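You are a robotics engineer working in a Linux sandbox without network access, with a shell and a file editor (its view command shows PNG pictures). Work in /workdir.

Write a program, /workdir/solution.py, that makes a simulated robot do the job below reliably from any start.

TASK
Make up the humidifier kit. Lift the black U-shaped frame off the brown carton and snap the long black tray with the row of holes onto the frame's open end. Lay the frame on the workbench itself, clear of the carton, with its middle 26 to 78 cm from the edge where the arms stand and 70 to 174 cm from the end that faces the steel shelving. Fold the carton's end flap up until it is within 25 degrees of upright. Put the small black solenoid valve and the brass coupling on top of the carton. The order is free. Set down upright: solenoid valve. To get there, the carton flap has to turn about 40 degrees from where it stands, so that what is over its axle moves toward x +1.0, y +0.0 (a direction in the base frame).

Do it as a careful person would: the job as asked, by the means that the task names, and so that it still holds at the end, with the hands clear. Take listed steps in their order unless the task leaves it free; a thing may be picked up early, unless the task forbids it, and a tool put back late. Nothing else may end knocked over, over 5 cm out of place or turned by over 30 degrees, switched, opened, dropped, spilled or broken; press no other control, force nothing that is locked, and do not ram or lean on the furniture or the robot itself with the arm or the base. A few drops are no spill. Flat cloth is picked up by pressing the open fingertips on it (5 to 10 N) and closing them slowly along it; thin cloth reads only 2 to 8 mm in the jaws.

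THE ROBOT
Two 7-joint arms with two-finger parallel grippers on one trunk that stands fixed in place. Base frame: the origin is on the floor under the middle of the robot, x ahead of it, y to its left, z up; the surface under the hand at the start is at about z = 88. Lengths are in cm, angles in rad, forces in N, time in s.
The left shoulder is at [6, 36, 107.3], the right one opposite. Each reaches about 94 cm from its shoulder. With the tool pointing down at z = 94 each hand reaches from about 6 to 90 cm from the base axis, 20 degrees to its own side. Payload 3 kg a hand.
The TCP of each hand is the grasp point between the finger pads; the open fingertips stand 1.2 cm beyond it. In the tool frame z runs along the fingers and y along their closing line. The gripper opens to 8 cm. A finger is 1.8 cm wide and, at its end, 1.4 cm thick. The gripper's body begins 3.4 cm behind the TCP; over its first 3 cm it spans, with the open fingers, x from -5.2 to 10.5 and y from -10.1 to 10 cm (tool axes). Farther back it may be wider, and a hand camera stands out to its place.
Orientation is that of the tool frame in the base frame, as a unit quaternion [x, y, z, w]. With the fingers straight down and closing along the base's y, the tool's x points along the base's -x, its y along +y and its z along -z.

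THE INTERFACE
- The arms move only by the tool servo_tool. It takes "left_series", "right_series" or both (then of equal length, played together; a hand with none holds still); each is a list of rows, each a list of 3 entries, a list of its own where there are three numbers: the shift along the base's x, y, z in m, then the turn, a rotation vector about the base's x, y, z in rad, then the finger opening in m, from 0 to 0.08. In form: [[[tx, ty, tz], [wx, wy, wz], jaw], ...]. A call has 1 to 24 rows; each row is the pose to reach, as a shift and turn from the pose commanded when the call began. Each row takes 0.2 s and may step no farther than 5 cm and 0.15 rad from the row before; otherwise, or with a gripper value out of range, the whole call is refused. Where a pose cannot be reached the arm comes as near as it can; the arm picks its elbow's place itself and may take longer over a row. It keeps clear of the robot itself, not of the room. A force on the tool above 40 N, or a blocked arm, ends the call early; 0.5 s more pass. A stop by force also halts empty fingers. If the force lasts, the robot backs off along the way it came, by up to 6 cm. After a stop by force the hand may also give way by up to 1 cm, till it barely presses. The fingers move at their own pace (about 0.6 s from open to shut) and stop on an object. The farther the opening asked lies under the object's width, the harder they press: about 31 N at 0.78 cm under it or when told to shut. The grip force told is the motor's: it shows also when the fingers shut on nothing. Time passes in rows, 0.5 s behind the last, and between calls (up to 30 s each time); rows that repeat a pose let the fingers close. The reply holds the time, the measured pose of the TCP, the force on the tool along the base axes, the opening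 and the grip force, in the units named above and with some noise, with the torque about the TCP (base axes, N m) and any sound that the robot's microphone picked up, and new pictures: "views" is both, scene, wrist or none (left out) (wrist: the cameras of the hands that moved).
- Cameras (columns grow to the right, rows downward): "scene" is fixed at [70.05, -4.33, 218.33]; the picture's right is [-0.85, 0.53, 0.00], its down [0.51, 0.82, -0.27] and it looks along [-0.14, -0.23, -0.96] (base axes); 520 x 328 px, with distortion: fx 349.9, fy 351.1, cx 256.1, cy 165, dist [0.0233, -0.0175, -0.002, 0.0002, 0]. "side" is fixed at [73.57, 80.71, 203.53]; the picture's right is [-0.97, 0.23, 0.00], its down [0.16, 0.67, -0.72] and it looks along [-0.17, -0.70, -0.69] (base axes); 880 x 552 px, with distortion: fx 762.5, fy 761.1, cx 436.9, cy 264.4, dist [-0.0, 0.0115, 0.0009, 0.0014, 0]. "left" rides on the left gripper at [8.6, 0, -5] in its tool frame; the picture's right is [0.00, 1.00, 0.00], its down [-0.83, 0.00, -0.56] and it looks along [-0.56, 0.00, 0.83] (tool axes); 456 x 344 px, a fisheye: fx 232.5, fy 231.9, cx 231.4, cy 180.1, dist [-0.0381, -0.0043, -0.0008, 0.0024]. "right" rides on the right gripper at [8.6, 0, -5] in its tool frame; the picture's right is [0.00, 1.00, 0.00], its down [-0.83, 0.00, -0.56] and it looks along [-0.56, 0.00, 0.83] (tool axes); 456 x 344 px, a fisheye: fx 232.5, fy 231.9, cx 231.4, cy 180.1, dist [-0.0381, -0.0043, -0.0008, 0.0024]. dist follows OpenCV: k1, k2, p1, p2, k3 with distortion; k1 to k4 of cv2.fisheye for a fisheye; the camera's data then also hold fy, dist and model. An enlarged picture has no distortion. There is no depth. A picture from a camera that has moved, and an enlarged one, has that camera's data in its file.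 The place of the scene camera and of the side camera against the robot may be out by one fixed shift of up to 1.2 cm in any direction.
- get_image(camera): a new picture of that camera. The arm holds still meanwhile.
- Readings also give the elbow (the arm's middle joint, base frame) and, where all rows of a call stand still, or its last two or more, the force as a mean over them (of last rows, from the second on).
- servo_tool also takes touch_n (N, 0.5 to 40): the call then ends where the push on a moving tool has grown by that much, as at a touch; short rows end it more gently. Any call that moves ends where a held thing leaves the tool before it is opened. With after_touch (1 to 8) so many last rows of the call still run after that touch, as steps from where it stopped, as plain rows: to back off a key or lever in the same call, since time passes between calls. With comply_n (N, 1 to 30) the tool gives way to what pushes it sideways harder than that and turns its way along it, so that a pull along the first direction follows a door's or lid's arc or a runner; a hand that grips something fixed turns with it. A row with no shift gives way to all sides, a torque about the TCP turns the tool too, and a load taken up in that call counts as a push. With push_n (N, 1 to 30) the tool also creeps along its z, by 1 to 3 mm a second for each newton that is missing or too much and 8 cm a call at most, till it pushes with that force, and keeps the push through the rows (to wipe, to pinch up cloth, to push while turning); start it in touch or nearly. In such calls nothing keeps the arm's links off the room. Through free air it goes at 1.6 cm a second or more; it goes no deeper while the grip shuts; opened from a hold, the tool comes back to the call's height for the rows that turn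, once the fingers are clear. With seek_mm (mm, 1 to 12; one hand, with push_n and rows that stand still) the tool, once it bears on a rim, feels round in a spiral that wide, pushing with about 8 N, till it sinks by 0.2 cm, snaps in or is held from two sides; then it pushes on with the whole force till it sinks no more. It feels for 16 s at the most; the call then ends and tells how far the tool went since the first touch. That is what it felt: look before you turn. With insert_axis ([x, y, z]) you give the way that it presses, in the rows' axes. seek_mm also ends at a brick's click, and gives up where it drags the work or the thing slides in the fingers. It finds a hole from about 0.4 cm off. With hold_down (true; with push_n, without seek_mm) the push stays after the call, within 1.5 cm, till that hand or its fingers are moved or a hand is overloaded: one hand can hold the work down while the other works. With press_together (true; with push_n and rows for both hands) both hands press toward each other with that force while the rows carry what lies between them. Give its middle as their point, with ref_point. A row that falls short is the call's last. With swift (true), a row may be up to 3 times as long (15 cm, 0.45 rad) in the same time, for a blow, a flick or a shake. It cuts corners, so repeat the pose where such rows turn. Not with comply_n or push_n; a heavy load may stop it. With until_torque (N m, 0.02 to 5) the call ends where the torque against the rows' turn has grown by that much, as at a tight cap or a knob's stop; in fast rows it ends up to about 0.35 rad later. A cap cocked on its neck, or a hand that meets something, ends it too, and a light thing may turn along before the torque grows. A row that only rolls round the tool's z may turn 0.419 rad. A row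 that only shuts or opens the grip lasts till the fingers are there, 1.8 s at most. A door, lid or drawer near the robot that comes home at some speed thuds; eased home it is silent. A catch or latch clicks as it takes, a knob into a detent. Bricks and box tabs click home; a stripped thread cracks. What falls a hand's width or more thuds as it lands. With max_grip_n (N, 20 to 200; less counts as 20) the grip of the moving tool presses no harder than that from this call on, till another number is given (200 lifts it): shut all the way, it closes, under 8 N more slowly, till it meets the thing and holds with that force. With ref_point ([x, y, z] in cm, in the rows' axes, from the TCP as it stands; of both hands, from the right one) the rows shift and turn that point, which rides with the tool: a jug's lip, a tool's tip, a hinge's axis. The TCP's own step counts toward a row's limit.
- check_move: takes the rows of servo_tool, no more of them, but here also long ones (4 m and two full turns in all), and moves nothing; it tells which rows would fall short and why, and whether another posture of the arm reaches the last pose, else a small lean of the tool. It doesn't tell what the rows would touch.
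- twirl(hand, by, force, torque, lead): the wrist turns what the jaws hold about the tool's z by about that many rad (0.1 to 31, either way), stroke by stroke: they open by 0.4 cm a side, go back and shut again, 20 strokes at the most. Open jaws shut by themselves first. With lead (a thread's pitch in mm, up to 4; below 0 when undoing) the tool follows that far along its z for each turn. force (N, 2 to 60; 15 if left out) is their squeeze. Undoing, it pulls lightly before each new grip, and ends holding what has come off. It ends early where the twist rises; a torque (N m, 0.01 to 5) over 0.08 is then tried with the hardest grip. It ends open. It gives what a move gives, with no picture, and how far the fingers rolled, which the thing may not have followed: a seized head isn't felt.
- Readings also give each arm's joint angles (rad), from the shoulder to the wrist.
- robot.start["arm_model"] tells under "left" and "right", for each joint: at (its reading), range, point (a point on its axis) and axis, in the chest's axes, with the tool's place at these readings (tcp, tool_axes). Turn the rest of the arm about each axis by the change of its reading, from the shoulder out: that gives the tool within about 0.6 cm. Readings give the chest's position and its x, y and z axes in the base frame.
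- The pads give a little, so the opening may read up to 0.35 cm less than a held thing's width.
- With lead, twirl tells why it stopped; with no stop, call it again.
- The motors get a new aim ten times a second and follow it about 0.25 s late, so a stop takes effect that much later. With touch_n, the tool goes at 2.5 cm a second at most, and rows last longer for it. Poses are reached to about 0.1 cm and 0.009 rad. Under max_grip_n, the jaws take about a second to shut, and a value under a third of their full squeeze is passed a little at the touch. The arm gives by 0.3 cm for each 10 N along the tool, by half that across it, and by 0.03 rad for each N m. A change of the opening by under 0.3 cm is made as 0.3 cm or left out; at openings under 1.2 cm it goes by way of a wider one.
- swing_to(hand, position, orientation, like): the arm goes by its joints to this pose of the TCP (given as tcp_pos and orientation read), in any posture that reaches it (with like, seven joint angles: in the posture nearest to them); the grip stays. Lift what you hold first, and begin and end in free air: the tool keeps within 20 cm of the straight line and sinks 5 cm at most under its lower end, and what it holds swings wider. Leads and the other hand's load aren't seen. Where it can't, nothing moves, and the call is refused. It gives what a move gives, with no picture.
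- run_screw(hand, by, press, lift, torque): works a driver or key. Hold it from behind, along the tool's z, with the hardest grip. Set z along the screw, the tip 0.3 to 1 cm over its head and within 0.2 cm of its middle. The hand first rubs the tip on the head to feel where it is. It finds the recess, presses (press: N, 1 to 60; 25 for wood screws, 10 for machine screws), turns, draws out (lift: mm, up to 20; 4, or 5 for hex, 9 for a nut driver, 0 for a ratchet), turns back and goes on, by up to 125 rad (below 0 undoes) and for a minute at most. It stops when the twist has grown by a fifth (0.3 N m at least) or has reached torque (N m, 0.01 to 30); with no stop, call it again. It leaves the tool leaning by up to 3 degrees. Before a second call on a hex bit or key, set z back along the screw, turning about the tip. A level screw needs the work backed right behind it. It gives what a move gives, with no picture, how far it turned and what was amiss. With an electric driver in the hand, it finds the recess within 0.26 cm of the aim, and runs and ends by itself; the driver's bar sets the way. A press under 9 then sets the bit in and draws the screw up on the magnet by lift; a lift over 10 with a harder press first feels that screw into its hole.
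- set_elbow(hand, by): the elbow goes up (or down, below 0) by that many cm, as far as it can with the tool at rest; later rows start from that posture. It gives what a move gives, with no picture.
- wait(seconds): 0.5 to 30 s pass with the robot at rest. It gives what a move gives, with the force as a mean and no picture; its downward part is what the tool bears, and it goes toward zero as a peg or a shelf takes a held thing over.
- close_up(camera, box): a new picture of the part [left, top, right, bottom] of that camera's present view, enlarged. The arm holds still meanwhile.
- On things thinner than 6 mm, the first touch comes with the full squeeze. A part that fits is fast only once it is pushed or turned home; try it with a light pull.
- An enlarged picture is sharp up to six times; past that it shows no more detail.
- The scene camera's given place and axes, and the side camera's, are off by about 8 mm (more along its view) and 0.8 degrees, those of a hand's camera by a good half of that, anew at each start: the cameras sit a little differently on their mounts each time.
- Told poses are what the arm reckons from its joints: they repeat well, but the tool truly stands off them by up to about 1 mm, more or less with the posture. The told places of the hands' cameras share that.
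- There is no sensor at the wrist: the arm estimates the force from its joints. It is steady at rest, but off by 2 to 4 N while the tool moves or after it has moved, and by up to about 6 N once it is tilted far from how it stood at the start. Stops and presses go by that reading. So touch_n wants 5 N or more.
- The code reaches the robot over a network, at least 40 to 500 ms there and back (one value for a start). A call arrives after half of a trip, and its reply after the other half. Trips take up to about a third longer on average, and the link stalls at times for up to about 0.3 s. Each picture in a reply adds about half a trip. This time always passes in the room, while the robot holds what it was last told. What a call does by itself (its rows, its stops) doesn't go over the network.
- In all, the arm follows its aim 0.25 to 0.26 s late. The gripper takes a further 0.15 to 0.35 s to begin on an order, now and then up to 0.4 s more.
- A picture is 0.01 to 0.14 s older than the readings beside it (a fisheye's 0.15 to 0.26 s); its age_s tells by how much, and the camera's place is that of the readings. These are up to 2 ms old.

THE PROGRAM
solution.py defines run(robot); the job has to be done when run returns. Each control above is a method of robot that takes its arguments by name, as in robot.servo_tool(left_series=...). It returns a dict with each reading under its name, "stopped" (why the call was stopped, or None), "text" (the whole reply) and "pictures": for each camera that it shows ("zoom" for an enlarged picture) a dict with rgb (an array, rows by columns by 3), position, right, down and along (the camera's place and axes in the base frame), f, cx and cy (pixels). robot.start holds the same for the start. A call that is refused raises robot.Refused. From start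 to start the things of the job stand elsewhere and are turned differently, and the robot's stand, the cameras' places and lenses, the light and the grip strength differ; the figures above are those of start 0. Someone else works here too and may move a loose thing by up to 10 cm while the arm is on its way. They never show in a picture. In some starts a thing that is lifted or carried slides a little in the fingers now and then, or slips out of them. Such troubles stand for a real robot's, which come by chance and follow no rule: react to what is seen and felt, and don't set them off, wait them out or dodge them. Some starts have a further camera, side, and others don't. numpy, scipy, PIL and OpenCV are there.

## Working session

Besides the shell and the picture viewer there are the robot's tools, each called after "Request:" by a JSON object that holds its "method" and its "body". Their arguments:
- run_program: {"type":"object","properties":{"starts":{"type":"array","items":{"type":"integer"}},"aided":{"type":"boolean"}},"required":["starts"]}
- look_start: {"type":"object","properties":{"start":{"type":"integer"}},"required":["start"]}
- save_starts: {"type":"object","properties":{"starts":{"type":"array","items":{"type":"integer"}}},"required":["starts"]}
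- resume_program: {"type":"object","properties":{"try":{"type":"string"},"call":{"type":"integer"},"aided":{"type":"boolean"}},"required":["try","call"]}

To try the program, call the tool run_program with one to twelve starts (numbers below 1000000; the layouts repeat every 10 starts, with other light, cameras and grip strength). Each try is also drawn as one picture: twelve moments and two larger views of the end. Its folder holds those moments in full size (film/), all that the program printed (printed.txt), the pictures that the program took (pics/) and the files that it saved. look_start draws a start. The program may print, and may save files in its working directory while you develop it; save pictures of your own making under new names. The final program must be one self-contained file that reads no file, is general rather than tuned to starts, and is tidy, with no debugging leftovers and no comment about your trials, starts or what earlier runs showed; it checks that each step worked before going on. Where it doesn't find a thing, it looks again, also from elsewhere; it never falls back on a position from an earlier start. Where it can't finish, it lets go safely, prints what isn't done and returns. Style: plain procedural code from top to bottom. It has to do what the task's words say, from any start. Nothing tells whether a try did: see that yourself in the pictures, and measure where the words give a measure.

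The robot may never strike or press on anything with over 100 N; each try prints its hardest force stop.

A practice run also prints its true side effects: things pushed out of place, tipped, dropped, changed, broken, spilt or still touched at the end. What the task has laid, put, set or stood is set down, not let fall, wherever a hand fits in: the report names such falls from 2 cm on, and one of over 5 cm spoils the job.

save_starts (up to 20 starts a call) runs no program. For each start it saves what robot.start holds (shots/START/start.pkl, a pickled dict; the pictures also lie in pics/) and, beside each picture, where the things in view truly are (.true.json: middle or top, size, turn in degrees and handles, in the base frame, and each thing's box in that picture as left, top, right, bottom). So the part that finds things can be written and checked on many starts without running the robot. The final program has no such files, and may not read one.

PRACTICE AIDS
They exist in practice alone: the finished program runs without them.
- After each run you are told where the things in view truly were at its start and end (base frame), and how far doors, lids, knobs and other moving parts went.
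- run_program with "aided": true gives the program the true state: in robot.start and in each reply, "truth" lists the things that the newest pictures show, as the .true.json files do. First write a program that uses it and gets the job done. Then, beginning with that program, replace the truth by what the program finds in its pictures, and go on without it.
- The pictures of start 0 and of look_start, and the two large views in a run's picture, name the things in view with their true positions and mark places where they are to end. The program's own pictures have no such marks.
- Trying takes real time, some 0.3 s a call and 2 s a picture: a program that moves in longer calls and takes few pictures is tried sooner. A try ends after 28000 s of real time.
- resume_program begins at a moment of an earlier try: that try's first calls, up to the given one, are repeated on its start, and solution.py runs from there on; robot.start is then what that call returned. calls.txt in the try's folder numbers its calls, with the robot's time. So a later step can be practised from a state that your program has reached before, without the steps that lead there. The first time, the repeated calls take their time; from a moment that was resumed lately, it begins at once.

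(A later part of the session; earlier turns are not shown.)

Request:
{"method": "run_program", "body": {"starts": [60,61,62,63,64,65,66,67,68,69]}}

```text
start 60: the program ran to its end; ended at 512 s after 371 calls; force stops 0; side effects: none; picture: runs/041_start60/film.png
truly, at the start (base frame, cm): new pad frame middle [53.0, -4.8, 95.8], turned 180.0 degrees; grey workbench top [82.0, -35.0, 88.0], turned -90.0 degrees; carton flap middle [31.1, -2.0, 89.7], turned to 45.0 degrees (shut 0.0, open 170.0); brass coupling middle [67.0, -82.8, 89.4], turned 117.0 degrees; water panel carton middle [50.1, -2.0, 90.5], turned 0.0 degrees; solenoid valve middle [78.6, -31.0, 90.9], turned 80.0 degrees; clean distribution tray middle [55.0, -35.0, 90.5], turned 0.0 degrees; tuck tongue middle [30.1, -2.0, 91.9], turned to -0.0 degrees (shut 0.0, open 95.0)
truly, at the end (base frame, cm): new pad frame middle [87.3, 3.9, 91.2], turned -165.0 degrees; grey workbench top [82.0, -35.0, 88.0], turned -90.0 degrees; carton flap middle [32.3, -2.0, 90.3], turned to 18.5 degrees (shut 0.0, open 170.0); brass coupling middle [45.4, -6.9, 94.4], turned 120.0 degrees; water panel carton middle [50.5, -2.0, 90.5], turned 0.0 degrees; solenoid valve middle [57.6, 2.9, 95.9], turned 120.0 degrees; ink pad middle [65.4, 48.5, 88.6], turned -90.0 degrees; cleaning cloth middle [45.5, 70.4, 88.3], its own corners [[31.1, 83.5, 88.3], [32.5, 56.7, 88.6], [59.7, 57.8, 88.1], [59.0, 84.4, 88.3]], 96% lying open
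truly, parts that move: carton flap turns from 0 (shut) to 170 (open) degrees: 45 at the start, 18.5 to 45 on the way, 18.5 at the end; tuck tongue turns from 0 (shut) to 95 (open) degrees: -0 at the start, -0 to 0.2 on the way, 0.2 at the end; ink pad lid turns from 0 (shut) to 180 (open) degrees: 180 at the start, 180 to 180 on the way, 180 at the end; parcel scale tare button slides from 0 (shut) to 2 (open) mm: -0 at the start, -0 to -0 on the way, -0 at the end; spray bottle trigger turns from 0 (shut) to 20 (open) degrees: -0 at the start, -0 to -0 on the way, -0 at the end; power switch turns from 0 (shut) to 70 (open) degrees: 0 at the start, 0 to 0 on the way, 0 at the end; humidity dial turns from 0 (shut) to 270 (open) degrees: 0 at the start, 0 to 0 on the way, 0 at the end; water valve lever turns from 0 (shut) to 90 (open) degrees: 0 at the start, 0 to 0 on the way, 0 at the end
The kit is made up.

start 61: the program ran to its end; ended at 895 s after 581 calls; force stops 0; side effects: pipe coupling tipped; picture: runs/041_start61/film.png
truly, at the start (base frame, cm): new pad frame middle [48.0, -4.8, 95.8], turned 180.0 degrees; grey workbench top [77.0, -35.0, 88.0], turned -90.0 degrees; carton flap middle [26.1, -2.0, 89.7], turned to 45.0 degrees (shut 0.0, open 170.0); brass coupling middle [68.6, -58.8, 89.4], turned -162.0 degrees; water panel carton middle [45.1, -2.0, 90.5], turned 0.0 degrees; solenoid valve middle [74.4, -32.6, 90.9], turned -81.0 degrees; clean distribution tray middle [50.0, -35.0, 90.5], turned 0.0 degrees; tuck tongue middle [25.1, -2.0, 91.9], turned to -0.0 degrees (shut 0.0, open 95.0)
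truly, at the end (base frame, cm): new pad frame middle [80.9, 0.0, 91.2], turned -180.0 degrees; grey workbench top [77.0, -35.0, 88.0], turned -90.0 degrees; carton flap middle [27.5, -2.0, 90.3], turned to 18.5 degrees (shut 0.0, open 170.0); brass coupling middle [40.6, -7.3, 94.4], turned -60.0 degrees; water panel carton middle [45.6, -2.0, 90.5], turned 0.0 degrees; solenoid valve middle [53.5, 2.8, 95.9], turned -60.0 degrees; ink pad middle [60.4, 48.5, 88.6], turned -90.0 degrees; rubber stamp middle [64.0, 60.0, 91.9], turned -86.0 degrees; cleaning cloth middle [40.5, 70.4, 88.3], its own corners [[26.1, 83.5, 88.3], [27.5, 56.7, 88.6], [54.7, 57.8, 88.1], [54.0, 84.4, 88.3]], 96% lying open; ink pad lid middle [67.8, 48.5, 88.2], turned to 180.0 degrees (shut 0.0, open 180.0)
truly, parts that move: carton flap turns from 0 (shut) to 170 (open) degrees: 45 at the start, 18.4 to 45 on the way, 18.5 at the end; tuck tongue turns from 0 (shut) to 95 (open) degrees: -0 at the start, -0 to 0.4 on the way, 0.3 at the end; ink pad lid turns from 0 (shut) to 180 (open) degrees: 180 at the start, 180 to 180 on the way, 180 at the end; parcel scale tare button slides from 0 (shut) to 2 (open) mm: -0 at the start, -0 to -0 on the way, -0 at the end; spray bottle trigger turns from 0 (shut) to 20 (open) degrees: -0 at the start, -0 to -0 on the way, -0 at the end; power switch turns from 0 (shut) to 70 (open) degrees: 0 at the start, 0 to 0 on the way, 0 at the end; humidity dial turns from 0 (shut) to 270 (open) degrees: 0 at the start, 0 to 0 on the way, 0 at the end; water valve lever turns from 0 (shut) to 90 (open) degrees: 0 at the start, 0 to 0 on the way, 0 at the end
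Setback: the tray did not snap on.
Setback: the valve is no longer where it was.
Setback: the valve slipped out of the hand.
Setback: the valve slipped out of the hand.
Setback: the coupling slipped out of the hand.
Setback: the coupling slipped out of the hand.
The kit is made up.

start 62: the program ran to its end; ended at 550 s after 365 calls; force stops 0; side effects: none; picture: runs/041_start62/film.png
truly, at the start (base frame, cm): new pad frame middle [48.0, -4.8, 95.8], turned 180.0 degrees; grey workbench top [77.0, -35.0, 88.0], turned -90.0 degrees; carton flap middle [26.1, -2.0, 89.7], turned to 45.0 degrees (shut 0.0, open 170.0); brass coupling middle [36.0, -64.9, 89.4], turned -34.0 degrees; water panel carton middle [45.1, -2.0, 90.5], turned 0.0 degrees; solenoid valve middle [54.9, -47.7, 90.9], turned -19.0 degrees; clean distribution tray middle [50.0, -35.0, 90.5], turned 0.0 degrees; new water panel middle [45.3, -2.0, 90.3], turned 90.0 degrees; tuck tongue middle [25.1, -2.0, 91.9], turned to -0.0 degrees (shut 0.0, open 95.0)
truly, at the end (base frame, cm): new pad frame middle [80.5, 0.4, 91.2], turned -179.0 degrees; grey workbench top [77.0, -35.0, 88.0], turned -90.0 degrees; carton flap middle [27.4, -1.9, 90.3], turned to 18.5 degrees (shut 0.0, open 170.0); brass coupling middle [40.4, -7.2, 94.4], turned 120.0 degrees; water panel carton middle [45.6, -2.0, 90.5], turned 0.0 degrees; solenoid valve middle [53.3, 2.9, 95.9], turned -60.0 degrees; ink pad middle [60.4, 48.5, 88.6], turned -90.0 degrees; rubber stamp middle [64.0, 60.0, 91.9], turned -86.0 degrees; cleaning cloth middle [40.5, 70.4, 88.3], its own corners [[26.1, 83.5, 88.3], [27.5, 56.7, 88.6], [54.7, 57.8, 88.1], [54.0, 84.4, 88.3]], 96% lying open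; ink pad lid middle [67.8, 48.5, 88.2], turned to 180.0 degrees (shut 0.0, open 180.0)
truly, parts that move: carton flap turns from 0 (shut) to 170 (open) degrees: 45 at the start, 18.4 to 45 on the way, 18.5 at the end; tuck tongue turns from 0 (shut) to 95 (open) degrees: -0 at the start, -0 to 0.4 on the way, 0.3 at the end; ink pad lid turns from 0 (shut) to 180 (open) degrees: 180 at the start, 180 to 180 on the way, 180 at the end; spray bottle trigger turns from 0 (shut) to 20 (open) degrees: -0 at the start, -0 to -0 on the way, -0 at the end; power switch turns from 0 (shut) to 70 (open) degrees: 0 at the start, 0 to 0 on the way, 0 at the end; parcel scale tare button slides from 0 (shut) to 2 (open) mm: -0 at the start, -0 to -0 on the way, -0 at the end; water valve lever turns from 0 (shut) to 90 (open) degrees: 0 at the start, 0 to 0 on the way, 0 at the end
The kit is made up.

start 63: the program ran to its end; ended at 587 s after 414 calls; force stops 0; side effects: none; picture: runs/041_start63/film.png
truly, at the start (base frame, cm): new pad frame middle [48.0, -4.8, 95.8], turned 180.0 degrees; grey workbench top [77.0, -35.0, 88.0], turned -90.0 degrees; carton flap middle [26.1, -2.0, 89.7], turned to 45.0 degrees (shut 0.0, open 170.0); brass coupling middle [67.1, -66.9, 89.4], turned -112.0 degrees; water panel carton middle [45.1, -2.0, 90.5], turned 0.0 degrees; solenoid valve middle [73.9, -29.3, 90.9], turned 8.0 degrees; clean distribution tray middle [50.0, -35.0, 90.5], turned 0.0 degrees; tuck tongue middle [25.1, -2.0, 91.9], turned to -0.0 degrees (shut 0.0, open 95.0)
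truly, at the end (base frame, cm): new pad frame middle [79.9, -0.9, 91.2], turned 180.0 degrees; grey workbench top [77.0, -35.0, 88.0], turned -90.0 degrees; carton flap middle [27.3, -2.0, 90.3], turned to 18.5 degrees (shut 0.0, open 170.0); brass coupling middle [40.6, -6.7, 94.4], turned -60.0 degrees; water panel carton middle [45.5, -2.0, 90.5], turned 0.0 degrees; solenoid valve middle [52.4, 3.0, 95.9], turned 120.0 degrees; ink pad middle [60.4, 48.5, 88.6], turned -90.0 degrees; rubber stamp middle [64.0, 60.0, 91.9], turned -86.0 degrees; cleaning cloth middle [40.5, 70.4, 88.3], its own corners [[26.1, 83.5, 88.3], [27.5, 56.7, 88.6], [54.7, 57.8, 88.1], [54.0, 84.4, 88.3]], 96% lying open; ink pad lid middle [67.8, 48.5, 88.2], turned to 180.0 degrees (shut 0.0, open 180.0)
truly, parts that move: carton flap turns from 0 (shut) to 170 (open) degrees: 45 at the start, 18.5 to 45 on the way, 18.5 at the end; tuck tongue turns from 0 (shut) to 95 (open) degrees: -0 at the start, -0 to 0.2 on the way, 0.2 at the end; ink pad lid turns from 0 (shut) to 180 (open) degrees: 180 at the start, 180 to 180 on the way, 180 at the end; parcel scale tare button slides from 0 (shut) to 2 (open) mm: -0 at the start, -0 to -0 on the way, -0 at the end; spray bottle trigger turns from 0 (shut) to 20 (open) degrees: -0 at the start, -0 to -0 on the way, -0 at the end; power switch turns from 0 (shut) to 70 (open) degrees: 0 at the start, 0 to 0 on the way, 0 at the end; humidity dial turns from 0 (shut) to 270 (open) degrees: 0 at the start, 0 to 0 on the way, 0 at the end; water valve lever turns from 0 (shut) to 90 (open) degrees: 0 at the start, 0 to 0 on the way, 0 at the end
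Setback: the valve is no longer where it was.
Setback: the coupling slipped out of the hand.
The kit is made up.

start 64: the program ran to its end; ended at 844 s after 540 calls; force stops 17, the hardest at 49 N; side effects: none; picture: runs/041_start64/film.png
truly, at the start (base frame, cm): new pad frame middle [53.0, -4.8, 95.8], turned 180.0 degrees; grey workbench top [82.0, -35.0, 88.0], turned -90.0 degrees; carton flap middle [31.1, -2.0, 89.7], turned to 45.0 degrees (shut 0.0, open 170.0); brass coupling middle [32.8, -55.9, 89.4], turned 145.0 degrees; water panel carton middle [50.1, -2.0, 90.5], turned 0.0 degrees; solenoid valve middle [79.4, -55.5, 90.9], turned -49.0 degrees; clean distribution tray middle [55.0, -35.0, 90.5], turned 0.0 degrees; tuck tongue middle [30.1, -2.0, 91.9], turned to -0.0 degrees (shut 0.0, open 95.0)
truly, at the end (base frame, cm): new pad frame middle [87.1, 3.7, 91.2], turned -165.0 degrees; grey workbench top [82.0, -35.0, 88.0], turned -90.0 degrees; carton flap middle [32.2, -2.0, 90.3], turned to 18.5 degrees (shut 0.0, open 170.0); brass coupling middle [45.2, -7.0, 94.4], turned -60.0 degrees; water panel carton middle [50.4, -2.0, 90.5], turned 0.0 degrees; solenoid valve middle [58.0, 3.1, 95.9], turned -60.0 degrees; ink pad middle [65.4, 48.5, 88.6], turned -90.0 degrees; cleaning cloth middle [45.5, 70.4, 88.3], its own corners [[31.1, 83.5, 88.3], [32.5, 56.7, 88.6], [59.7, 57.8, 88.1], [59.0, 84.4, 88.3]], 96% lying open
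truly, parts that move: carton flap turns from 0 (shut) to 170 (open) degrees: 45 at the start, 18.5 to 45 on the way, 18.5 at the end; tuck tongue turns from 0 (shut) to 95 (open) degrees: -0 at the start, -0 to 0.3 on the way, 0.2 at the end; ink pad lid turns from 0 (shut) to 180 (open) degrees: 180 at the start, 180 to 180 on the way, 180 at the end; parcel scale tare button slides from 0 (shut) to 2 (open) mm: -0 at the start, -0 to -0 on the way, -0 at the end; spray bottle trigger turns from 0 (shut) to 20 (open) degrees: -0 at the start, -0 to -0 on the way, -0 at the end; power switch turns from 0 (shut) to 70 (open) degrees: 0 at the start, 0 to 0 on the way, 0 at the end; humidity dial turns from 0 (shut) to 270 (open) degrees: 0 at the start, 0 to 0 on the way, 0 at the end
 stopped.
Setback: the right arm was stopped.
Setback: the right arm was stopped.
Setback: the right arm was stopped.
Setback: the right arm was stopped.
Setback: the right arm was stopped.
Setback: the right arm was stopped.
Setback: the right arm was stopped.
Setback: the right arm was stopped.
Setback: the right arm was stopped.
Setback: the frame is no longer where it was.
The kit is made up.

start 65: the program ran to its end; ended at 723 s after 430 calls; force stops 0; side effects: none; picture: runs/041_start65/film.png
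truly, at the start (base frame, cm): new pad frame middle [48.0, 5.2, 95.8], turned 180.0 degrees; grey workbench top [77.0, -25.0, 88.0], turned -90.0 degrees; carton flap middle [26.1, 8.0, 89.7], turned to 45.0 degrees (shut 0.0, open 170.0); brass coupling middle [41.2, -72.7, 89.4], turned -113.0 degrees; water panel carton middle [45.1, 8.0, 90.5], turned 0.0 degrees; solenoid valve middle [51.7, -34.1, 90.9], turned 6.0 degrees; clean distribution tray middle [50.0, -25.0, 90.5], turned 0.0 degrees
truly, at the end (base frame, cm): new pad frame middle [80.5, 9.8, 91.2], turned 180.0 degrees; grey workbench top [77.0, -25.0, 88.0], turned -90.0 degrees; carton flap middle [27.2, 8.1, 90.3], turned to 18.5 degrees (shut 0.0, open 170.0); brass coupling middle [40.0, 2.8, 94.4], turned -30.0 degrees; water panel carton middle [45.4, 8.0, 90.5], turned 0.0 degrees; solenoid valve middle [52.4, 12.5, 95.9], turned 150.0 degrees; ink pad middle [60.4, 58.5, 88.6], turned -90.0 degrees; power switch middle [66.4, -89.5, 112.6], turned to 0.0 degrees (shut 0.0, open 70.0)
truly, parts that move: carton flap turns from 0 (shut) to 170 (open) degrees: 45 at the start, 18.5 to 45 on the way, 18.5 at the end; power switch turns from 0 (shut) to 70 (open) degrees: 0 at the start, 0 to 0 on the way, 0 at the end; tuck tongue turns from 0 (shut) to 95 (open) degrees: -0 at the start, -0 to 0.1 on the way, 0 at the end; ink pad lid turns from 0 (shut) to 180 (open) degrees: 180 at the start, 180 to 180 on the way, 180 at the end; parcel scale tare button slides from 0 (shut) to 2 (open) mm: -0 at the start, -0 to -0 on the way, -0 at the end; spray bottle trigger turns from 0 (shut) to 20 (open) degrees: -0 at the start, -0 to -0 on the way, -0 at the end; humidity dial turns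 from 0 (shut) to 270 (open) degrees: 0 at the start, 0 to 0 on the way, 0 at the end; water valve lever turns from 0 (shut) to 90 (open) degrees: 0 at the start, 0 to 0 on the way, 0 at the end
Setback: the valve is no longer where it was.
The kit is made up.

start 66: the program ran to its end; ended at 601 s after 365 calls; force stops 0; side effects: none; picture: runs/041_start66/film.png
truly, at the start (base frame, cm): new pad frame middle [48.0, -4.8, 95.8], turned 180.0 degrees; grey workbench top [77.0, -35.0, 88.0], turned -90.0 degrees; carton flap middle [26.1, -2.0, 89.7], turned to 45.0 degrees (shut 0.0, open 170.0); brass coupling middle [33.1, -82.4, 89.4], turned -106.0 degrees; water panel carton middle [45.1, -2.0, 90.5], turned 0.0 degrees; solenoid valve middle [73.1, -40.7, 90.9], turned 121.0 degrees; clean distribution tray middle [50.0, -35.0, 90.5], turned 0.0 degrees; tuck tongue middle [25.1, -2.0, 91.9], turned to -0.0 degrees (shut 0.0, open 95.0)
truly, at the end (base frame, cm): new pad frame middle [79.9, 0.0, 91.2], turned -180.0 degrees; grey workbench top [77.0, -35.0, 88.0], turned -90.0 degrees; carton flap middle [27.3, -2.0, 90.3], turned to 18.5 degrees (shut 0.0, open 170.0); brass coupling middle [40.3, -7.0, 94.4], turned -61.0 degrees; water panel carton middle [45.4, -2.0, 90.5], turned 0.0 degrees; solenoid valve middle [52.5, 2.9, 95.9], turned 120.0 degrees; ink pad middle [60.4, 48.5, 88.6], turned -90.0 degrees; rubber stamp middle [64.0, 60.0, 91.9], turned -86.0 degrees; cleaning cloth middle [40.5, 70.4, 88.3], its own corners [[26.1, 83.5, 88.3], [27.5, 56.7, 88.6], [54.7, 57.8, 88.1], [54.0, 84.4, 88.3]], 96% lying open; ink pad lid middle [67.8, 48.5, 88.2], turned to 180.0 degrees (shut 0.0, open 180.0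)
truly, parts that move: carton flap turns from 0 (shut) to 170 (open) degrees: 45 at the start, 18.5 to 45 on the way, 18.5 at the end; tuck tongue turns from 0 (shut) to 95 (open) degrees: -0 at the start, -0 to 0.3 on the way, 0.2 at the end; ink pad lid turns from 0 (shut) to 180 (open) degrees: 180 at the start, 180 to 180 on the way, 180 at the end; spray bottle trigger turns from 0 (shut) to 20 (open) degrees: -0 at the start, -0 to -0 on the way, -0 at the end; power switch turns from 0 (shut) to 70 (open) degrees: 0 at the start, 0 to 0 on the way, 0 at the end; humidity dial turns from 0 (shut) to 270 (open) degrees: 0 at the start, 0 to 0 on the way, 0 at the end; parcel scale tare button slides from 0 (shut) to 2 (open) mm: -0 at the start, -0 to -0 on the way, -0 at the end; water valve lever turns from 0 (shut) to 90 (open) degrees: 0 at the start, 0 to 0 on the way, 0 at the end
The kit is made up.

start 67: the program ran to its end; ended at 544 s after 363 calls; force stops 0; side effects: none; picture: runs/041_start67/film.png
truly, at the start (base frame, cm): new pad frame middle [48.0, 0.2, 95.8], turned 180.0 degrees; grey workbench top [77.0, -30.0, 88.0], turned -90.0 degrees; carton flap middle [26.1, 3.0, 89.7], turned to 45.0 degrees (shut 0.0, open 170.0); brass coupling middle [38.7, -70.0, 89.4], turned 134.0 degrees; water panel carton middle [45.1, 3.0, 90.5], turned 0.0 degrees; solenoid valve middle [52.9, -51.2, 90.9], turned -148.0 degrees; clean distribution tray middle [50.0, -30.0, 90.5], turned 0.0 degrees; tuck tongue middle [25.1, 3.0, 91.9], turned to -0.0 degrees (shut 0.0, open 95.0)
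truly, at the end (base frame, cm): new pad frame middle [79.3, 5.2, 91.3], turned -180.0 degrees; grey workbench top [77.0, -30.0, 88.0], turned -90.0 degrees; carton flap middle [27.3, 3.1, 90.3], turned to 18.5 degrees (shut 0.0, open 170.0); brass coupling middle [40.3, -1.9, 94.4], turned 120.0 degrees; water panel carton middle [45.4, 3.0, 90.5], turned 0.0 degrees; solenoid valve middle [53.0, 8.1, 95.9], turned -60.0 degrees; ink pad middle [60.4, 53.5, 88.6], turned -90.0 degrees; rubber stamp middle [64.0, 65.0, 91.9], turned -86.0 degrees; ink pad lid middle [67.8, 53.5, 88.2], turned to 180.0 degrees (shut 0.0, open 180.0)
truly, parts that move: carton flap turns from 0 (shut) to 170 (open) degrees: 45 at the start, 18.5 to 45 on the way, 18.5 at the end; tuck tongue turns from 0 (shut) to 95 (open) degrees: -0 at the start, -0 to 0.2 on the way, 0.2 at the end; ink pad lid turns from 0 (shut) to 180 (open) degrees: 180 at the start, 180 to 180 on the way, 180 at the end; parcel scale tare button slides from 0 (shut) to 2 (open) mm: -0 at the start, -0 to -0 on the way, -0 at the end; spray bottle trigger turns from 0 (shut) to 20 (open) degrees: -0 at the start, -0 to -0 on the way, -0 at the end; power switch turns from 0 (shut) to 70 (open) degrees: 0 at the start, 0 to 0 on the way, 0 at the end; humidity dial turns from 0 (shut) to 270 (open) degrees: 0 at the start, 0 to 0 on the way, 0 at the end; blower switch turns from 0 (shut) to 70 (open) degrees: 0 at the start, 0 to 0 on the way, 0 at the end
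The kit is made up.

start 68: the program ran to its end; ended at 606 s after 414 calls; force stops 0; side effects: pipe coupling tipped; picture: runs/041_start68/film.png
truly, at the start (base frame, cm): new pad frame middle [48.0, -4.8, 95.8], turned 180.0 degrees; grey workbench top [77.0, -35.0, 88.0], turned -90.0 degrees; carton flap middle [26.1, -2.0, 89.7], turned to 45.0 degrees (shut 0.0, open 170.0); brass coupling middle [30.4, -63.9, 89.4], turned 52.0 degrees; water panel carton middle [45.1, -2.0, 90.5], turned 0.0 degrees; solenoid valve middle [60.8, -58.8, 90.9], turned -179.0 degrees; clean distribution tray middle [50.0, -35.0, 90.5], turned 0.0 degrees
truly, at the end (base frame, cm): new pad frame middle [81.3, -0.2, 91.2], turned 180.0 degrees; grey workbench top [77.0, -35.0, 88.0], turned -90.0 degrees; carton flap middle [27.6, -1.9, 90.3], turned to 18.5 degrees (shut 0.0, open 170.0); brass coupling middle [41.0, -7.0, 94.3], turned 120.0 degrees; water panel carton middle [45.8, -1.9, 90.5], turned 0.0 degrees; solenoid valve middle [53.0, 2.6, 95.9], turned 120.0 degrees; ink pad middle [60.4, 48.5, 88.6], turned -90.0 degrees; rubber stamp middle [64.0, 60.0, 91.9], turned -86.0 degrees; cleaning cloth middle [40.6, 70.4, 88.3], its own corners [[26.2, 83.5, 88.3], [27.5, 56.7, 88.6], [54.7, 57.8, 88.1], [54.0, 84.4, 88.3]], 96% lying open; ink pad lid middle [67.8, 48.5, 88.2], turned to 180.0 degrees (shut 0.0, open 180.0)
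truly, parts that move: carton flap turns from 0 (shut) to 170 (open) degrees: 45 at the start, 18.4 to 45 on the way, 18.5 at the end; ink pad lid turns from 0 (shut) to 180 (open) degrees: 180 at the start, 180 to 180 on the way, 180 at the end; tuck tongue turns from 0 (shut) to 95 (open) degrees: -0 at the start, -0 to 0.3 on the way, 0.3 at the end; spray bottle trigger turns from 0 (shut) to 20 (open) degrees: -0 at the start, -0 to -0 on the way, -0 at the end; power switch turns from 0 (shut) to 70 (open) degrees: 0 at the start, 0 to 0 on the way, 0 at the end; humidity dial turns from 0 (shut) to 270 (open) degrees: 0 at the start, 0 to 0 on the way, 0 at the end; parcel scale tare button slides from 0 (shut) to 2 (open) mm: -0 at the start, -0 to -0 on the way, -0 at the end; water valve lever turns from 0 (shut) to 90 (open) degrees: 0 at the start, 0 to 0 on the way, 0 at the end
Setback: the valve is no longer where it was.
Setback: the coupling slipped out of the hand.
The kit is made up.

start 69: the program ran to its end; ended at 527 s after 365 calls; force stops 0; side effects: none; picture: runs/041_start69/film.png
truly, at the start (base frame, cm): new pad frame middle [48.0, 0.2, 95.8], turned 180.0 degrees; grey workbench top [77.0, -30.0, 88.0], turned -90.0 degrees; carton flap middle [26.1, 3.0, 89.7], turned to 45.0 degrees (shut 0.0, open 170.0); brass coupling middle [58.0, -64.5, 89.4], turned -171.0 degrees; water panel carton middle [45.1, 3.0, 90.5], turned 0.0 degrees; solenoid valve middle [71.7, -25.5, 90.9], turned 33.0 degrees; clean distribution tray middle [50.0, -30.0, 90.5], turned 0.0 degrees
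truly, at the end (base frame, cm): new pad frame middle [79.9, 7.6, 91.2], turned -180.0 degrees; grey workbench top [77.0, -30.0, 88.0], turned -90.0 degrees; carton flap middle [27.3, 3.0, 90.3], turned to 18.5 degrees (shut 0.0, open 170.0); brass coupling middle [40.4, -1.8, 94.4], turned -60.0 degrees; water panel carton middle [45.4, 3.0, 90.5], turned 0.0 degrees; solenoid valve middle [52.6, 8.0, 95.9], turned 120.0 degrees; ink pad middle [60.4, 53.5, 88.6], turned -90.0 degrees; rubber stamp middle [64.0, 65.0, 91.9], turned -86.0 degrees; ink pad lid middle [67.8, 53.5, 88.2], turned to 180.0 degrees (shut 0.0, open 180.0)
truly, parts that move: carton flap turns from 0 (shut) to 170 (open) degrees: 45 at the start, 18.5 to 45 on the way, 18.5 at the end; ink pad lid turns from 0 (shut) to 180 (open) degrees: 180 at the start, 180 to 180 on the way, 180 at the end; tuck tongue turns from 0 (shut) to 95 (open) degrees: -0 at the start, -0 to 0.1 on the way, 0.1 at the end; parcel scale tare button slides from 0 (shut) to 2 (open) mm: -0 at the start, -0 to -0 on the way, -0 at the end; spray bottle trigger turns from 0 (shut) to 20 (open) degrees: -0 at the start, -0 to -0 on the way, -0 at the end; power switch turns from 0 (shut) to 70 (open) degrees: 0 at the start, 0 to 0 on the way, 0 at the end; blower switch turns from 0 (shut) to 70 (open) degrees: 0 at the start, 0 to 0 on the way, 0 at the end; water valve lever turns from 0 (shut) to 90 (open) degrees: 0 at the start, 0 to 0 on the way, 0 at the end
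The kit is made up.
```

```bash
cd /workdir && cut -c1-260 runs/041_start64/log.txt | head -90; echo; grep -h SHORT runs/041_*/log.txt | cut -c1-200 | head -20
```

```text
[36|6|c27] rec frame 34 True [0.77, 0.61, 0.77, 0.61, 0.4, 0.31, 0.75] [52.84, -4.88, 95.8] [-0.0, 0.0, -0.1] 40s
[36|6|c27] rec carton 34 True [0.94, 0.63, 0.35] [49.9, -1.97, 93.0] [-0.0, 0.0, -0.0] 7s
[73|10|c49] rec coupling 34 True [0.89, 0.52, 0.48, 0.92] [32.58, -55.95, 89.3] [-0.0, 0.0, 142.1] 18s
[73|10|c49] rec tray 34 True [0.91, 0.64, 0.61, 0.92] [54.82, -35.09, 90.49] [-0.0, -0.0, 179.9] 122s
[73|10|c49] rec valve 34 True [0.88, 0.43, 0.46, 0.89] [78.87, -56.02, 88.0] [-0.0, 0.0, -50.8] 28s
[73|10|c49] edges 29.6 83.6
[121|13|c61] rec carton 13 True 0.91 [49.94, -2.09, 93.0] [-0.0, 0.0, -0.3] 0s
[126|14|c65] flap 46.5 None
[158|17|c85] rec carton 13 True 0.92 [50.29, -2.06, 93.0] [-0.0, 0.0, -0.3] 0s
[162|18|c89] flap 19.0 None
[179|21|c101] rec tray 13 True 0.73 [54.92, -35.04, 90.49] [0.0, -0.0, 179.8] 0s
[201|24|c116] rec frame 13 True 0.88 [53.13, -4.7, 95.8] [-0.0, 0.0, -0.1] 0s
[209|25|c122] hover frame 0.29 [0.04, -0.14, 0.0] 
[217|25|c126] took frame w 3.01 g 41.6 slant 0 lean 0
[229|27|c136] air [0.81] delta [-0.16, -0.02, 0.13] [-0.3, 0.5, -1.0] 
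[238|28|c142] hover tray 0.6 [0.03, -0.04, 0.0] 
[247|28|c146] took tray w 4.5 g 42.3 slant 0 lean 0
[262|28|c160] slide (0, 0) True
[290|28|c184] STOP right stopped in row 2 (right hand): the force on the tool passed its limit at 40 [53.22, -16.54, 105.6]
[290|28|c184] press 1/35.48 4/35.37 3/35.37 9/35.34 12/35.33 15/35.35 16/35.33 18/35.30 20/35.31 15/34.45 19/34.44 22/34.44 23/34.42 25/34.41 28/34.38 29/34.29 31/34.26 36/34.29
Setback: the right arm was stopped.
[295|28|c186] STOP right stopped in row 13 (left hand): the force on the tool passed its limit at 45 [52.8, -17.16, 117.89]
Setback: the right arm was stopped.
[299|28|c188] STOP right stopped in row 7 (left hand): the force on the tool passed its limit at 46  [53.81, -17.55, 119.06]
Setback: the right arm was stopped.
[303|28|c190] STOP right stopped in row 6 (left hand): the force on the tool passed its limit at 49  [53.57, -18.39, 119.6]
Setback: the right arm was stopped.
[307|28|c192] STOP right stopped in row 7 (left hand): the force on the tool passed its limit at 43  [53.55, -20.02, 119.0]
Setback: the right arm was stopped.
[311|28|c194] STOP right stopped in row 7 (left hand): the force on the tool passed its limit at 48  [53.3, -21.2, 119.21]
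Setback: the right arm was stopped.
[316|28|c196] STOP right stopped in row 7 (left hand): the force on the tool passed its limit at 45  [53.14, -22.71, 118.03]
Setback: the right arm was stopped.
[321|28|c198] STOP right stopped in row 7 (left hand): the force on the tool passed its limit at 41  [53.19, -24.2, 117.29]
Setback: the right arm was stopped.
[326|28|c200] STOP right stopped in row 6 (left hand): the force on the tool passed its limit at 49  [53.01, -25.71, 116.96]
Setback: the right arm was stopped.
[331|28|c202] STOP right stopped in row 7 (left hand): the force on the tool passed its limit at 42  [52.79, -27.18, 116.73]
Setback: the right arm was stopped.
[336|28|c204] STOP right stopped in row 7 (left hand): the force on the tool passed its limit at 40  [52.82, -28.55, 116.44]
Setback: the right arm was stopped.
[341|28|c206] STOP right stopped in row 7 (left hand): the force on the tool passed its limit at 40  [53.64, -29.66, 116.25]
Setback: the right arm was stopped.
[347|28|c208] STOP right stopped in row 7 (left hand): the force on the tool passed its limit at 46  [53.39, -30.8, 115.62]
Setback: the right arm was stopped.
[352|28|c210] STOP right stopped in row 7 (left hand): the force on the tool passed its limit at 45  [53.35, -31.81, 115.55]
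Setback: the right arm was stopped.
[358|28|c212] STOP right stopped in row 7 (left hand): the force on the tool passed its limit at 41  [54.0, -33.38, 115.45]
Setback: the right arm was stopped.
[364|28|c214] STOP right stopped in row 6 (left hand): the force on the tool passed its limit at 45  [53.99, -34.36, 116.7]
Setback: the right arm was stopped.
[371|28|c216] STOP right stopped in row 7 (left hand): the force on the tool passed its limit at 40  [53.87, -36.8, 117.56]
Setback: the right arm was stopped.
[386|28|c220] down True -0.3 w 4.72
[389|28|c222] set tray [56.6, -46.0, 90.5] [0.0, 0.0, 0.0]
[401|28|c227] down False 0.99 w 2.9
[405|28|c229] set frame [87.1, 3.6, 90.8] [0.0, 0.0, 15.0]
[426|31|c247] rec valve 13 True 0.8 [79.05, -55.85, 88.0] [-0.0, 0.0, -49.5] 0s
[435|32|c253] hover valve 0.64 [0.03, 0.1, -0.0] 
[443|32|c257] took valve w 3.2 g 41.8 slant 0 lean 0
[461|32|c264] down False 0.03 w 3.2
[465|32|c266] set valve [57.72, 2.87, 93.0] [0.0, 0.0, -60.0]
[485|35|c281] rec valve 13 True 0.84 [57.68, 2.89, 93.0] [-0.0, -0.0, -59.8] 0s
[506|38|c294] rec coupling 13 True 0.9 [32.74, -55.94, 89.3] [-0.0, -0.0, 144.2] 0s
[516|39|c300] hover coupling 0.74 [0.05, 0.05, -0.0] 
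[524|39|c304] took coupling w 5.2 g 41.7 slant 0 lean 0
[539|39|c311] down False -0.03 w 5.2
[542|39|c313] set coupling [45.17, -7.07, 94.3] [0.0, 0.0, -60.0]
[558|42|c325] rec coupling 13 True 0.89 [45.21, -7.04, 94.3] [-0.0, -0.0, -60.1] 0s
[575|45|c337] rec carton 13 True 0.97 [50.32, -2.0, 93.0] [-0.0, 0.0, -0.2] 0s
[579|46|c341] flap 19.0 None
[597|49|c353] rec tray 13 True 0.77 [55.64, -45.95, 90.5] [-0.0, 0.0, 0.5] 0s
[618|52|c374] rec frame 13 True 0.85 [87.2, 2.68, 90.79] [-0.0, 0.0, 14.7] 0s
[627|53|c380] hover frame 0.25 [-0.02, -0.04, -0.0] 
Setback: the frame is no longer where it was.
[651|56|c395] rec tray 13 True 0.77 [55.65, -45.95, 90.5] [0.0, 0.0, 0.4] 0s
[672|59|c418] rec frame 13 True 0.83 [87.2, 2.7, 90.79] [-0.0, 0.0, 14.7] 0s
[680|60|c424] hover frame 0.26 [-0.02, -0.04, -0.0] 
[687|60|c428] took frame w 3.01 g 41.9 slant 0 lean 0
[702|62|c438] air [0.81] delta [-0.07, -0.07, 0.07] [-0.1, -0.3, 0.1] 
[711|63|c444] hover tray 0.65 [0.06, 0.0, 0.0] 
[719|63|c448] took tray w 4.5 g 42.6 slant 0 lean 0
[734|63|c462] slide (0, 0) True
[753|63|c478] press -0/35.42 2/35.34 7/35.36 9/35.34 10/35.32 11/35.32 16/35.31 19/35.25S 6/35.24 1/35.25 0/35.22
[755|63|c479] sag [-0.11, 0.0, -0.51]
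[759|63|c481] out [0.0, 0.0, 0.0]
[760|63|c482] snapped
[776|63|c488] down False 0.06 w 3.02
[780|63|c490] set kit [87.1, 3.6, 91.15] [-1.1, 0.0, 15.0]
[798|66|c511] rec kit 13 True 0.78 [86.91, 3.72, 91.13] [-1.1, 0.0, 14.8] 0s
```

```bash
cd /workdir && cut -c1-330 runs/041_start61/log.txt | sed -n 10,36p; grep -H "press" runs/041_*/log.txt | cut -c10-330
```

```text
[164|18|c89] flap 19.5 None
[181|21|c101] rec tray 13 True 0.77 [50.03, -35.1, 90.5] [0.0, 0.0, 179.6] 0s
[203|24|c116] rec frame 13 True 0.88 [48.49, -4.83, 95.8] [-0.0, 0.0, -0.1] 0s
[212|25|c122] hover frame 0.36 [-0.12, -0.1, 0.0] 
[219|25|c126] took frame w 3.02 g 31.2 slant 0 lean 0
[232|27|c136] air [0.77] delta [0.06, -0.03, 0.02] [-0.3, -0.2, -0.7] 
[241|28|c142] hover tray 0.58 [0.07, 0.02, 0.0] 
[249|28|c146] took tray w 4.49 g 31.1 slant 0 lean 0
[262|28|c156] slide (0, 0) False
[269|28|c163] slide (0, -0.3) False
[276|28|c169] slide (0, 0.3) False
[288|28|c180] slide (0.25, 0) True
[317|28|c205] press 4/35.50 6/35.42 7/35.29 11/35.25 10/35.22 14/35.20 18/35.19 11/34.40 13/34.38 16/34.41 21/34.41 23/34.42 27/34.38 30/34.41 32/34.38 36/34.35 39/34.36 13/34.35 6/34.35 4/34.36
Setback: the tray did not snap on.
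[333|28|c210] down True -0.05 w 4.49
[337|28|c212] set tray [48.8, -34.0, 90.5] [0.0, 0.0, 0.0]
[353|31|c224] rec tray 13 True 0.76 [48.74, -34.06, 90.5] [-0.0, -0.0, -0.2] 0s
[363|33|c232] air [0.79] delta [0.12, -0.04, -0.06] [0.2, -0.0, 0.3] 
[372|34|c238] hover tray 0.51 [0.07, 0.01, 0.0] 
[380|34|c242] took tray w 4.52 g 30.9 slant 0 lean 0
[396|34|c256] slide (0, 0) True
[413|34|c270] press 5/35.64 7/35.65 13/35.62 16/35.60 16/35.63 19/35.51S 8/35.53 5/35.53 5/35.54
[415|34|c271] sag [-0.01, -0.06, -0.28]
[419|34|c273] out [0.01, 0.01, 0.0]
[420|34|c274] snapped
[436|34|c280] down False 0.06 w 3.02
[440|34|c282] set kit [80.8, -0.0, 91.15] [-1.1, 0.0, 0.0]
start60/log.txt:[254|28|c175] press 1/35.56 4/35.58 5/35.57 7/35.58 13/35.52 14/35.57 17/35.43S 2/35.46 -1/35.46 -2/35.46
start61/log.txt:[317|28|c205] press 4/35.50 6/35.42 7/35.29 11/35.25 10/35.22 14/35.20 18/35.19 11/34.40 13/34.38 16/34.41 21/34.41 23/34.42 27/34.38 30/34.41 32/34.38 36/34.35 39/34.36 13/34.35 6/34.35 4/34.36
start61/log.txt:[413|34|c270] press 5/35.64 7/35.65 13/35.62 16/35.60 16/35.63 19/35.51S 8/35.53 5/35.53 5/35.54
start62/log.txt:[274|28|c178] press -0/35.35 0/35.15 4/35.12 6/35.10 12/35.08 12/35.09 16/35.08 20/35.08 21/35.04 23/34.98S 5/34.98 -0/34.96 -0/34.96
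start63/log.txt:[258|28|c178] press 4/35.39 6/35.30 6/35.31 11/35.31 15/35.30 15/35.29 18/35.27 25/35.25 26/35.23 29/35.14S 12/35.15 8/35.20 5/35.16
start64/log.txt:[290|28|c184] press 1/35.48 4/35.37 3/35.37 9/35.34 12/35.33 15/35.35 16/35.33 18/35.30 20/35.31 15/34.45 19/34.44 22/34.44 23/34.42 25/34.41 28/34.38 29/34.29 31/34.26 36/34.29
start64/log.txt:[753|63|c478] press -0/35.42 2/35.34 7/35.36 9/35.34 10/35.32 11/35.32 16/35.31 19/35.25S 6/35.24 1/35.25 0/35.22
start65/log.txt:[389|35|c220] press 2/35.39 4/35.25 5/35.27 10/35.24 10/35.24 17/35.23 24/35.24 23/35.21 25/35.12S 10/35.10 6/35.15 5/35.16
start66/log.txt:[298|28|c178] press 3/35.41 6/35.24 8/35.25 8/35.25 12/35.22 20/35.23 24/35.21 23/35.21 26/35.20 28/35.13S 13/35.12 7/35.13 6/35.12
start67/log.txt:[258|28|c174] press 4/35.42 6/35.28 10/35.26 16/35.22 14/35.25 18/35.21 21/35.13S 9/35.15 7/35.14 6/35.14
start68/log.txt:[268|28|c179] press 6/35.26 9/35.14 12/35.10 16/35.10 13/35.08 21/35.08 25/35.04 27/35.03 25/35.08 30/35.09 33/34.98S 14/34.98 9/34.96 7/34.99
start69/log.txt:[264|28|c176] press 1/35.36 5/35.29 8/35.29 13/35.29 13/35.31 14/35.28 16/35.28 22/35.27 24/35.19S 8/35.20 3/35.19 3/35.20
```

```bash
cd /workdir && for d in runs/029_* runs/030_* runs/041_*; do echo "$d: $(grep -E ' air | slide |press' $d/log.txt | sed -E 's/^\[[^]]*\] //; s/press .* ([0-9-]+\/[0-9.]+ [0-9-]+\/[0-9.]+S).*/SNAP \1/; s/press .*/FAIL/; s/air \[[0-9.]*\] delta//; s/slide //; s/ True/+/; s/ False/-/' | tr '\n' ' ' | cut -c1-250)"; done; grep press runs/029_start51/log.txt
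```

```text
runs/029_start50:  [-0.05, -0.03, 0.03] [-0.0, 0.0, -0.2]  (0, 0)+ SNAP 20/35.13 23/35.09S 
runs/029_start51:  [-0.04, 0.01, 0.12] [-0.3, 0.3, -0.8]  (0, 0)+ FAIL  [0.27, -0.04, -0.33] [0.4, 1.3, 0.2]  (0, 0)+ SNAP 16/35.22 18/35.14S 
runs/029_start52:  [-0.09, 0.03, 0.11] [0.5, -0.6, -0.0]  (0, 0)+ SNAP 20/35.18 22/35.03S 
runs/029_start53:  [0.18, 0.04, 0.03] [-0.1, -0.1, 0.1]  (0, 0)+ SNAP 25/35.15 28/35.06S 
runs/029_start54:  [-0.19, 0.03, 0.12] [0.2, 0.2, -0.2]  (0, 0)+ SNAP 13/35.19 16/35.08S 
runs/029_start55:  [-0.1, 0.06, 0.11] [-0.0, -0.2, 0.0]  (0, 0)+ SNAP 17/35.10 19/35.02S 
runs/029_start56:  [-0.06, 0.06, 0.21] [-0.1, -0.2, -0.3]  (0, 0)+ SNAP 17/35.20 19/35.10S 
runs/029_start57:  [-0.57, 0.03, 0.17] [0.2, 0.3, 0.2]  (0, 0)+ SNAP 14/35.18 15/35.10S 
runs/029_start58:  [0.1, -0.03, 0.14] [0.1, 0.1, 0.3]  (0, 0)+ SNAP 12/35.17 14/35.12S 
runs/029_start59:  [0.01, 0.04, 0.14] [0.2, 0.1, -0.1]  (0, 0)+ SNAP 19/35.09 22/35.02S 
runs/030_start35:  [0.06, -0.01, -0.01] [0.3, 0.7, 0.5]  err[-0.11, -0.01, 0.02] y-179.0 t90 (0, 0)+ SNAP 22/35.11 24/35.06S 
runs/030_start37:  [0.2, -0.01, 0.07] [0.4, 0.0, -0.0]  err[-0.05, -0.03, 0.08] y180.0 t90 (0, 0)+ SNAP 21/35.26 22/35.21S 
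runs/030_start40:  [0.14, -0.0, 0.08] [-0.0, 0.0, -0.6]  err[-0.04, 0.02, 0.03] y180.0 t90 (0, 0)+ SNAP 21/35.11 23/35.05S 
runs/030_start42:  [0.43, 0.01, 0.18] [0.1, -0.2, -0.8]  err[0.04, -0.0, 0.04] y179.0 t90 (0, 0)+ SNAP 16/35.17 19/35.07S 
runs/030_start44:  [0.11, 0.01, 0.13] [-0.4, -0.5, -0.0]  err[-0.02, 0.07, 0.01] y180.0 t90 (0, 0)+ SNAP 22/35.15 23/35.07S 
runs/030_start54:  [-0.04, -0.0, 0.12] [0.4, -0.2, -0.0]  err[-0.1, 0.04, 0.14] y-180.0 t90 (0, 0)+ SNAP 17/35.15 19/35.07S 
runs/030_start55:  [-0.17, 0.1, 0.04] [0.3, -0.2, 0.1]  err[-0.06, 0.16, 0.11] y-180.0 t90 (0, 0)+ SNAP 19/35.04 21/34.96S 
runs/030_start57:  [-0.43, -0.0, 0.1] [0.1, 0.1, 0.5]  err[-0.23, 0.02, 0.1] y-180.0 t90 (0, 0)+ SNAP 14/35.23 19/35.14S 
runs/030_start58:  [0.05, -0.08, 0.18] [-0.1, 0.0, 0.2]  err[-0.13, -0.09, 0.03] y-180.0 t90 (0, 0)+ SNAP 12/35.20 13/35.11S 
runs/041_start60:  [0.01, 0.06, 0.23] [0.3, -0.2, -0.5]  (0, 0)+ SNAP 14/35.57 17/35.43S 
runs/041_start61:  [0.06, -0.03, 0.02] [-0.3, -0.2, -0.7]  (0, 0)- (0, -0.3)- (0, 0.3)- (0.25, 0)+ FAIL  [0.12, -0.04, -0.06] [0.2, -0.0, 0.3]  (0, 0)+ SNAP 16/35.63 19/35.51S 
runs/041_start62:  [0.52, -0.03, -0.07] [0.0, 0.2, -1.4]  (0, 0)+ SNAP 21/35.04 23/34.98S 
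runs/041_start63:  [0.04, -0.08, 0.06] [0.2, -0.1, -0.2]  (0, 0)+ SNAP 26/35.23 29/35.14S 
runs/041_start64:  [-0.16, -0.02, 0.13] [-0.3, 0.5, -1.0]  (0, 0)+ FAIL  [-0.07, -0.07, 0.07] [-0.1, -0.3, 0.1]  (0, 0)+ SNAP 16/35.31 19/35.25S 
runs/041_start65:  [0.01, -0.01, 0.14] [0.0, 0.5, -0.2]  (0, 0)+ SNAP 23/35.21 25/35.12S 
runs/041_start66:  [0.02, -0.05, 0.13] [-0.3, -0.8, -0.4]  (0, 0)+ SNAP 26/35.20 28/35.13S 
runs/041_start67:  [0.12, 0.02, 0.17] [-0.2, -0.4, -0.2]  (0, 0)+ SNAP 18/35.21 21/35.13S 
runs/041_start68:  [-0.01, 0.08, 0.28] [-0.0, 0.2, -0.1]  (0, 0)+ SNAP 30/35.09 33/34.98S 
runs/041_start69:  [0.16, 0.02, -0.04] [0.4, -0.1, -0.2]  (0, 0)+ SNAP 22/35.27 24/35.19S 
[270|28|c157] press 2/35.36 7/35.31 12/35.30 9/35.33 12/35.27 17/35.30 20/35.28 14/34.32 16/34.27 19/34.28 21/34.27 23/34.28 27/34.26 30/34.28 32/34.27 36/34.26 38/34.26 11/34.27 5/34.29 4/34.26
[362|34|c217] press 3/35.30 6/35.27 6/35.26 13/35.24 18/35.23 16/35.22 18/35.14S 7/35.13 4/35.15 3/35.14
```

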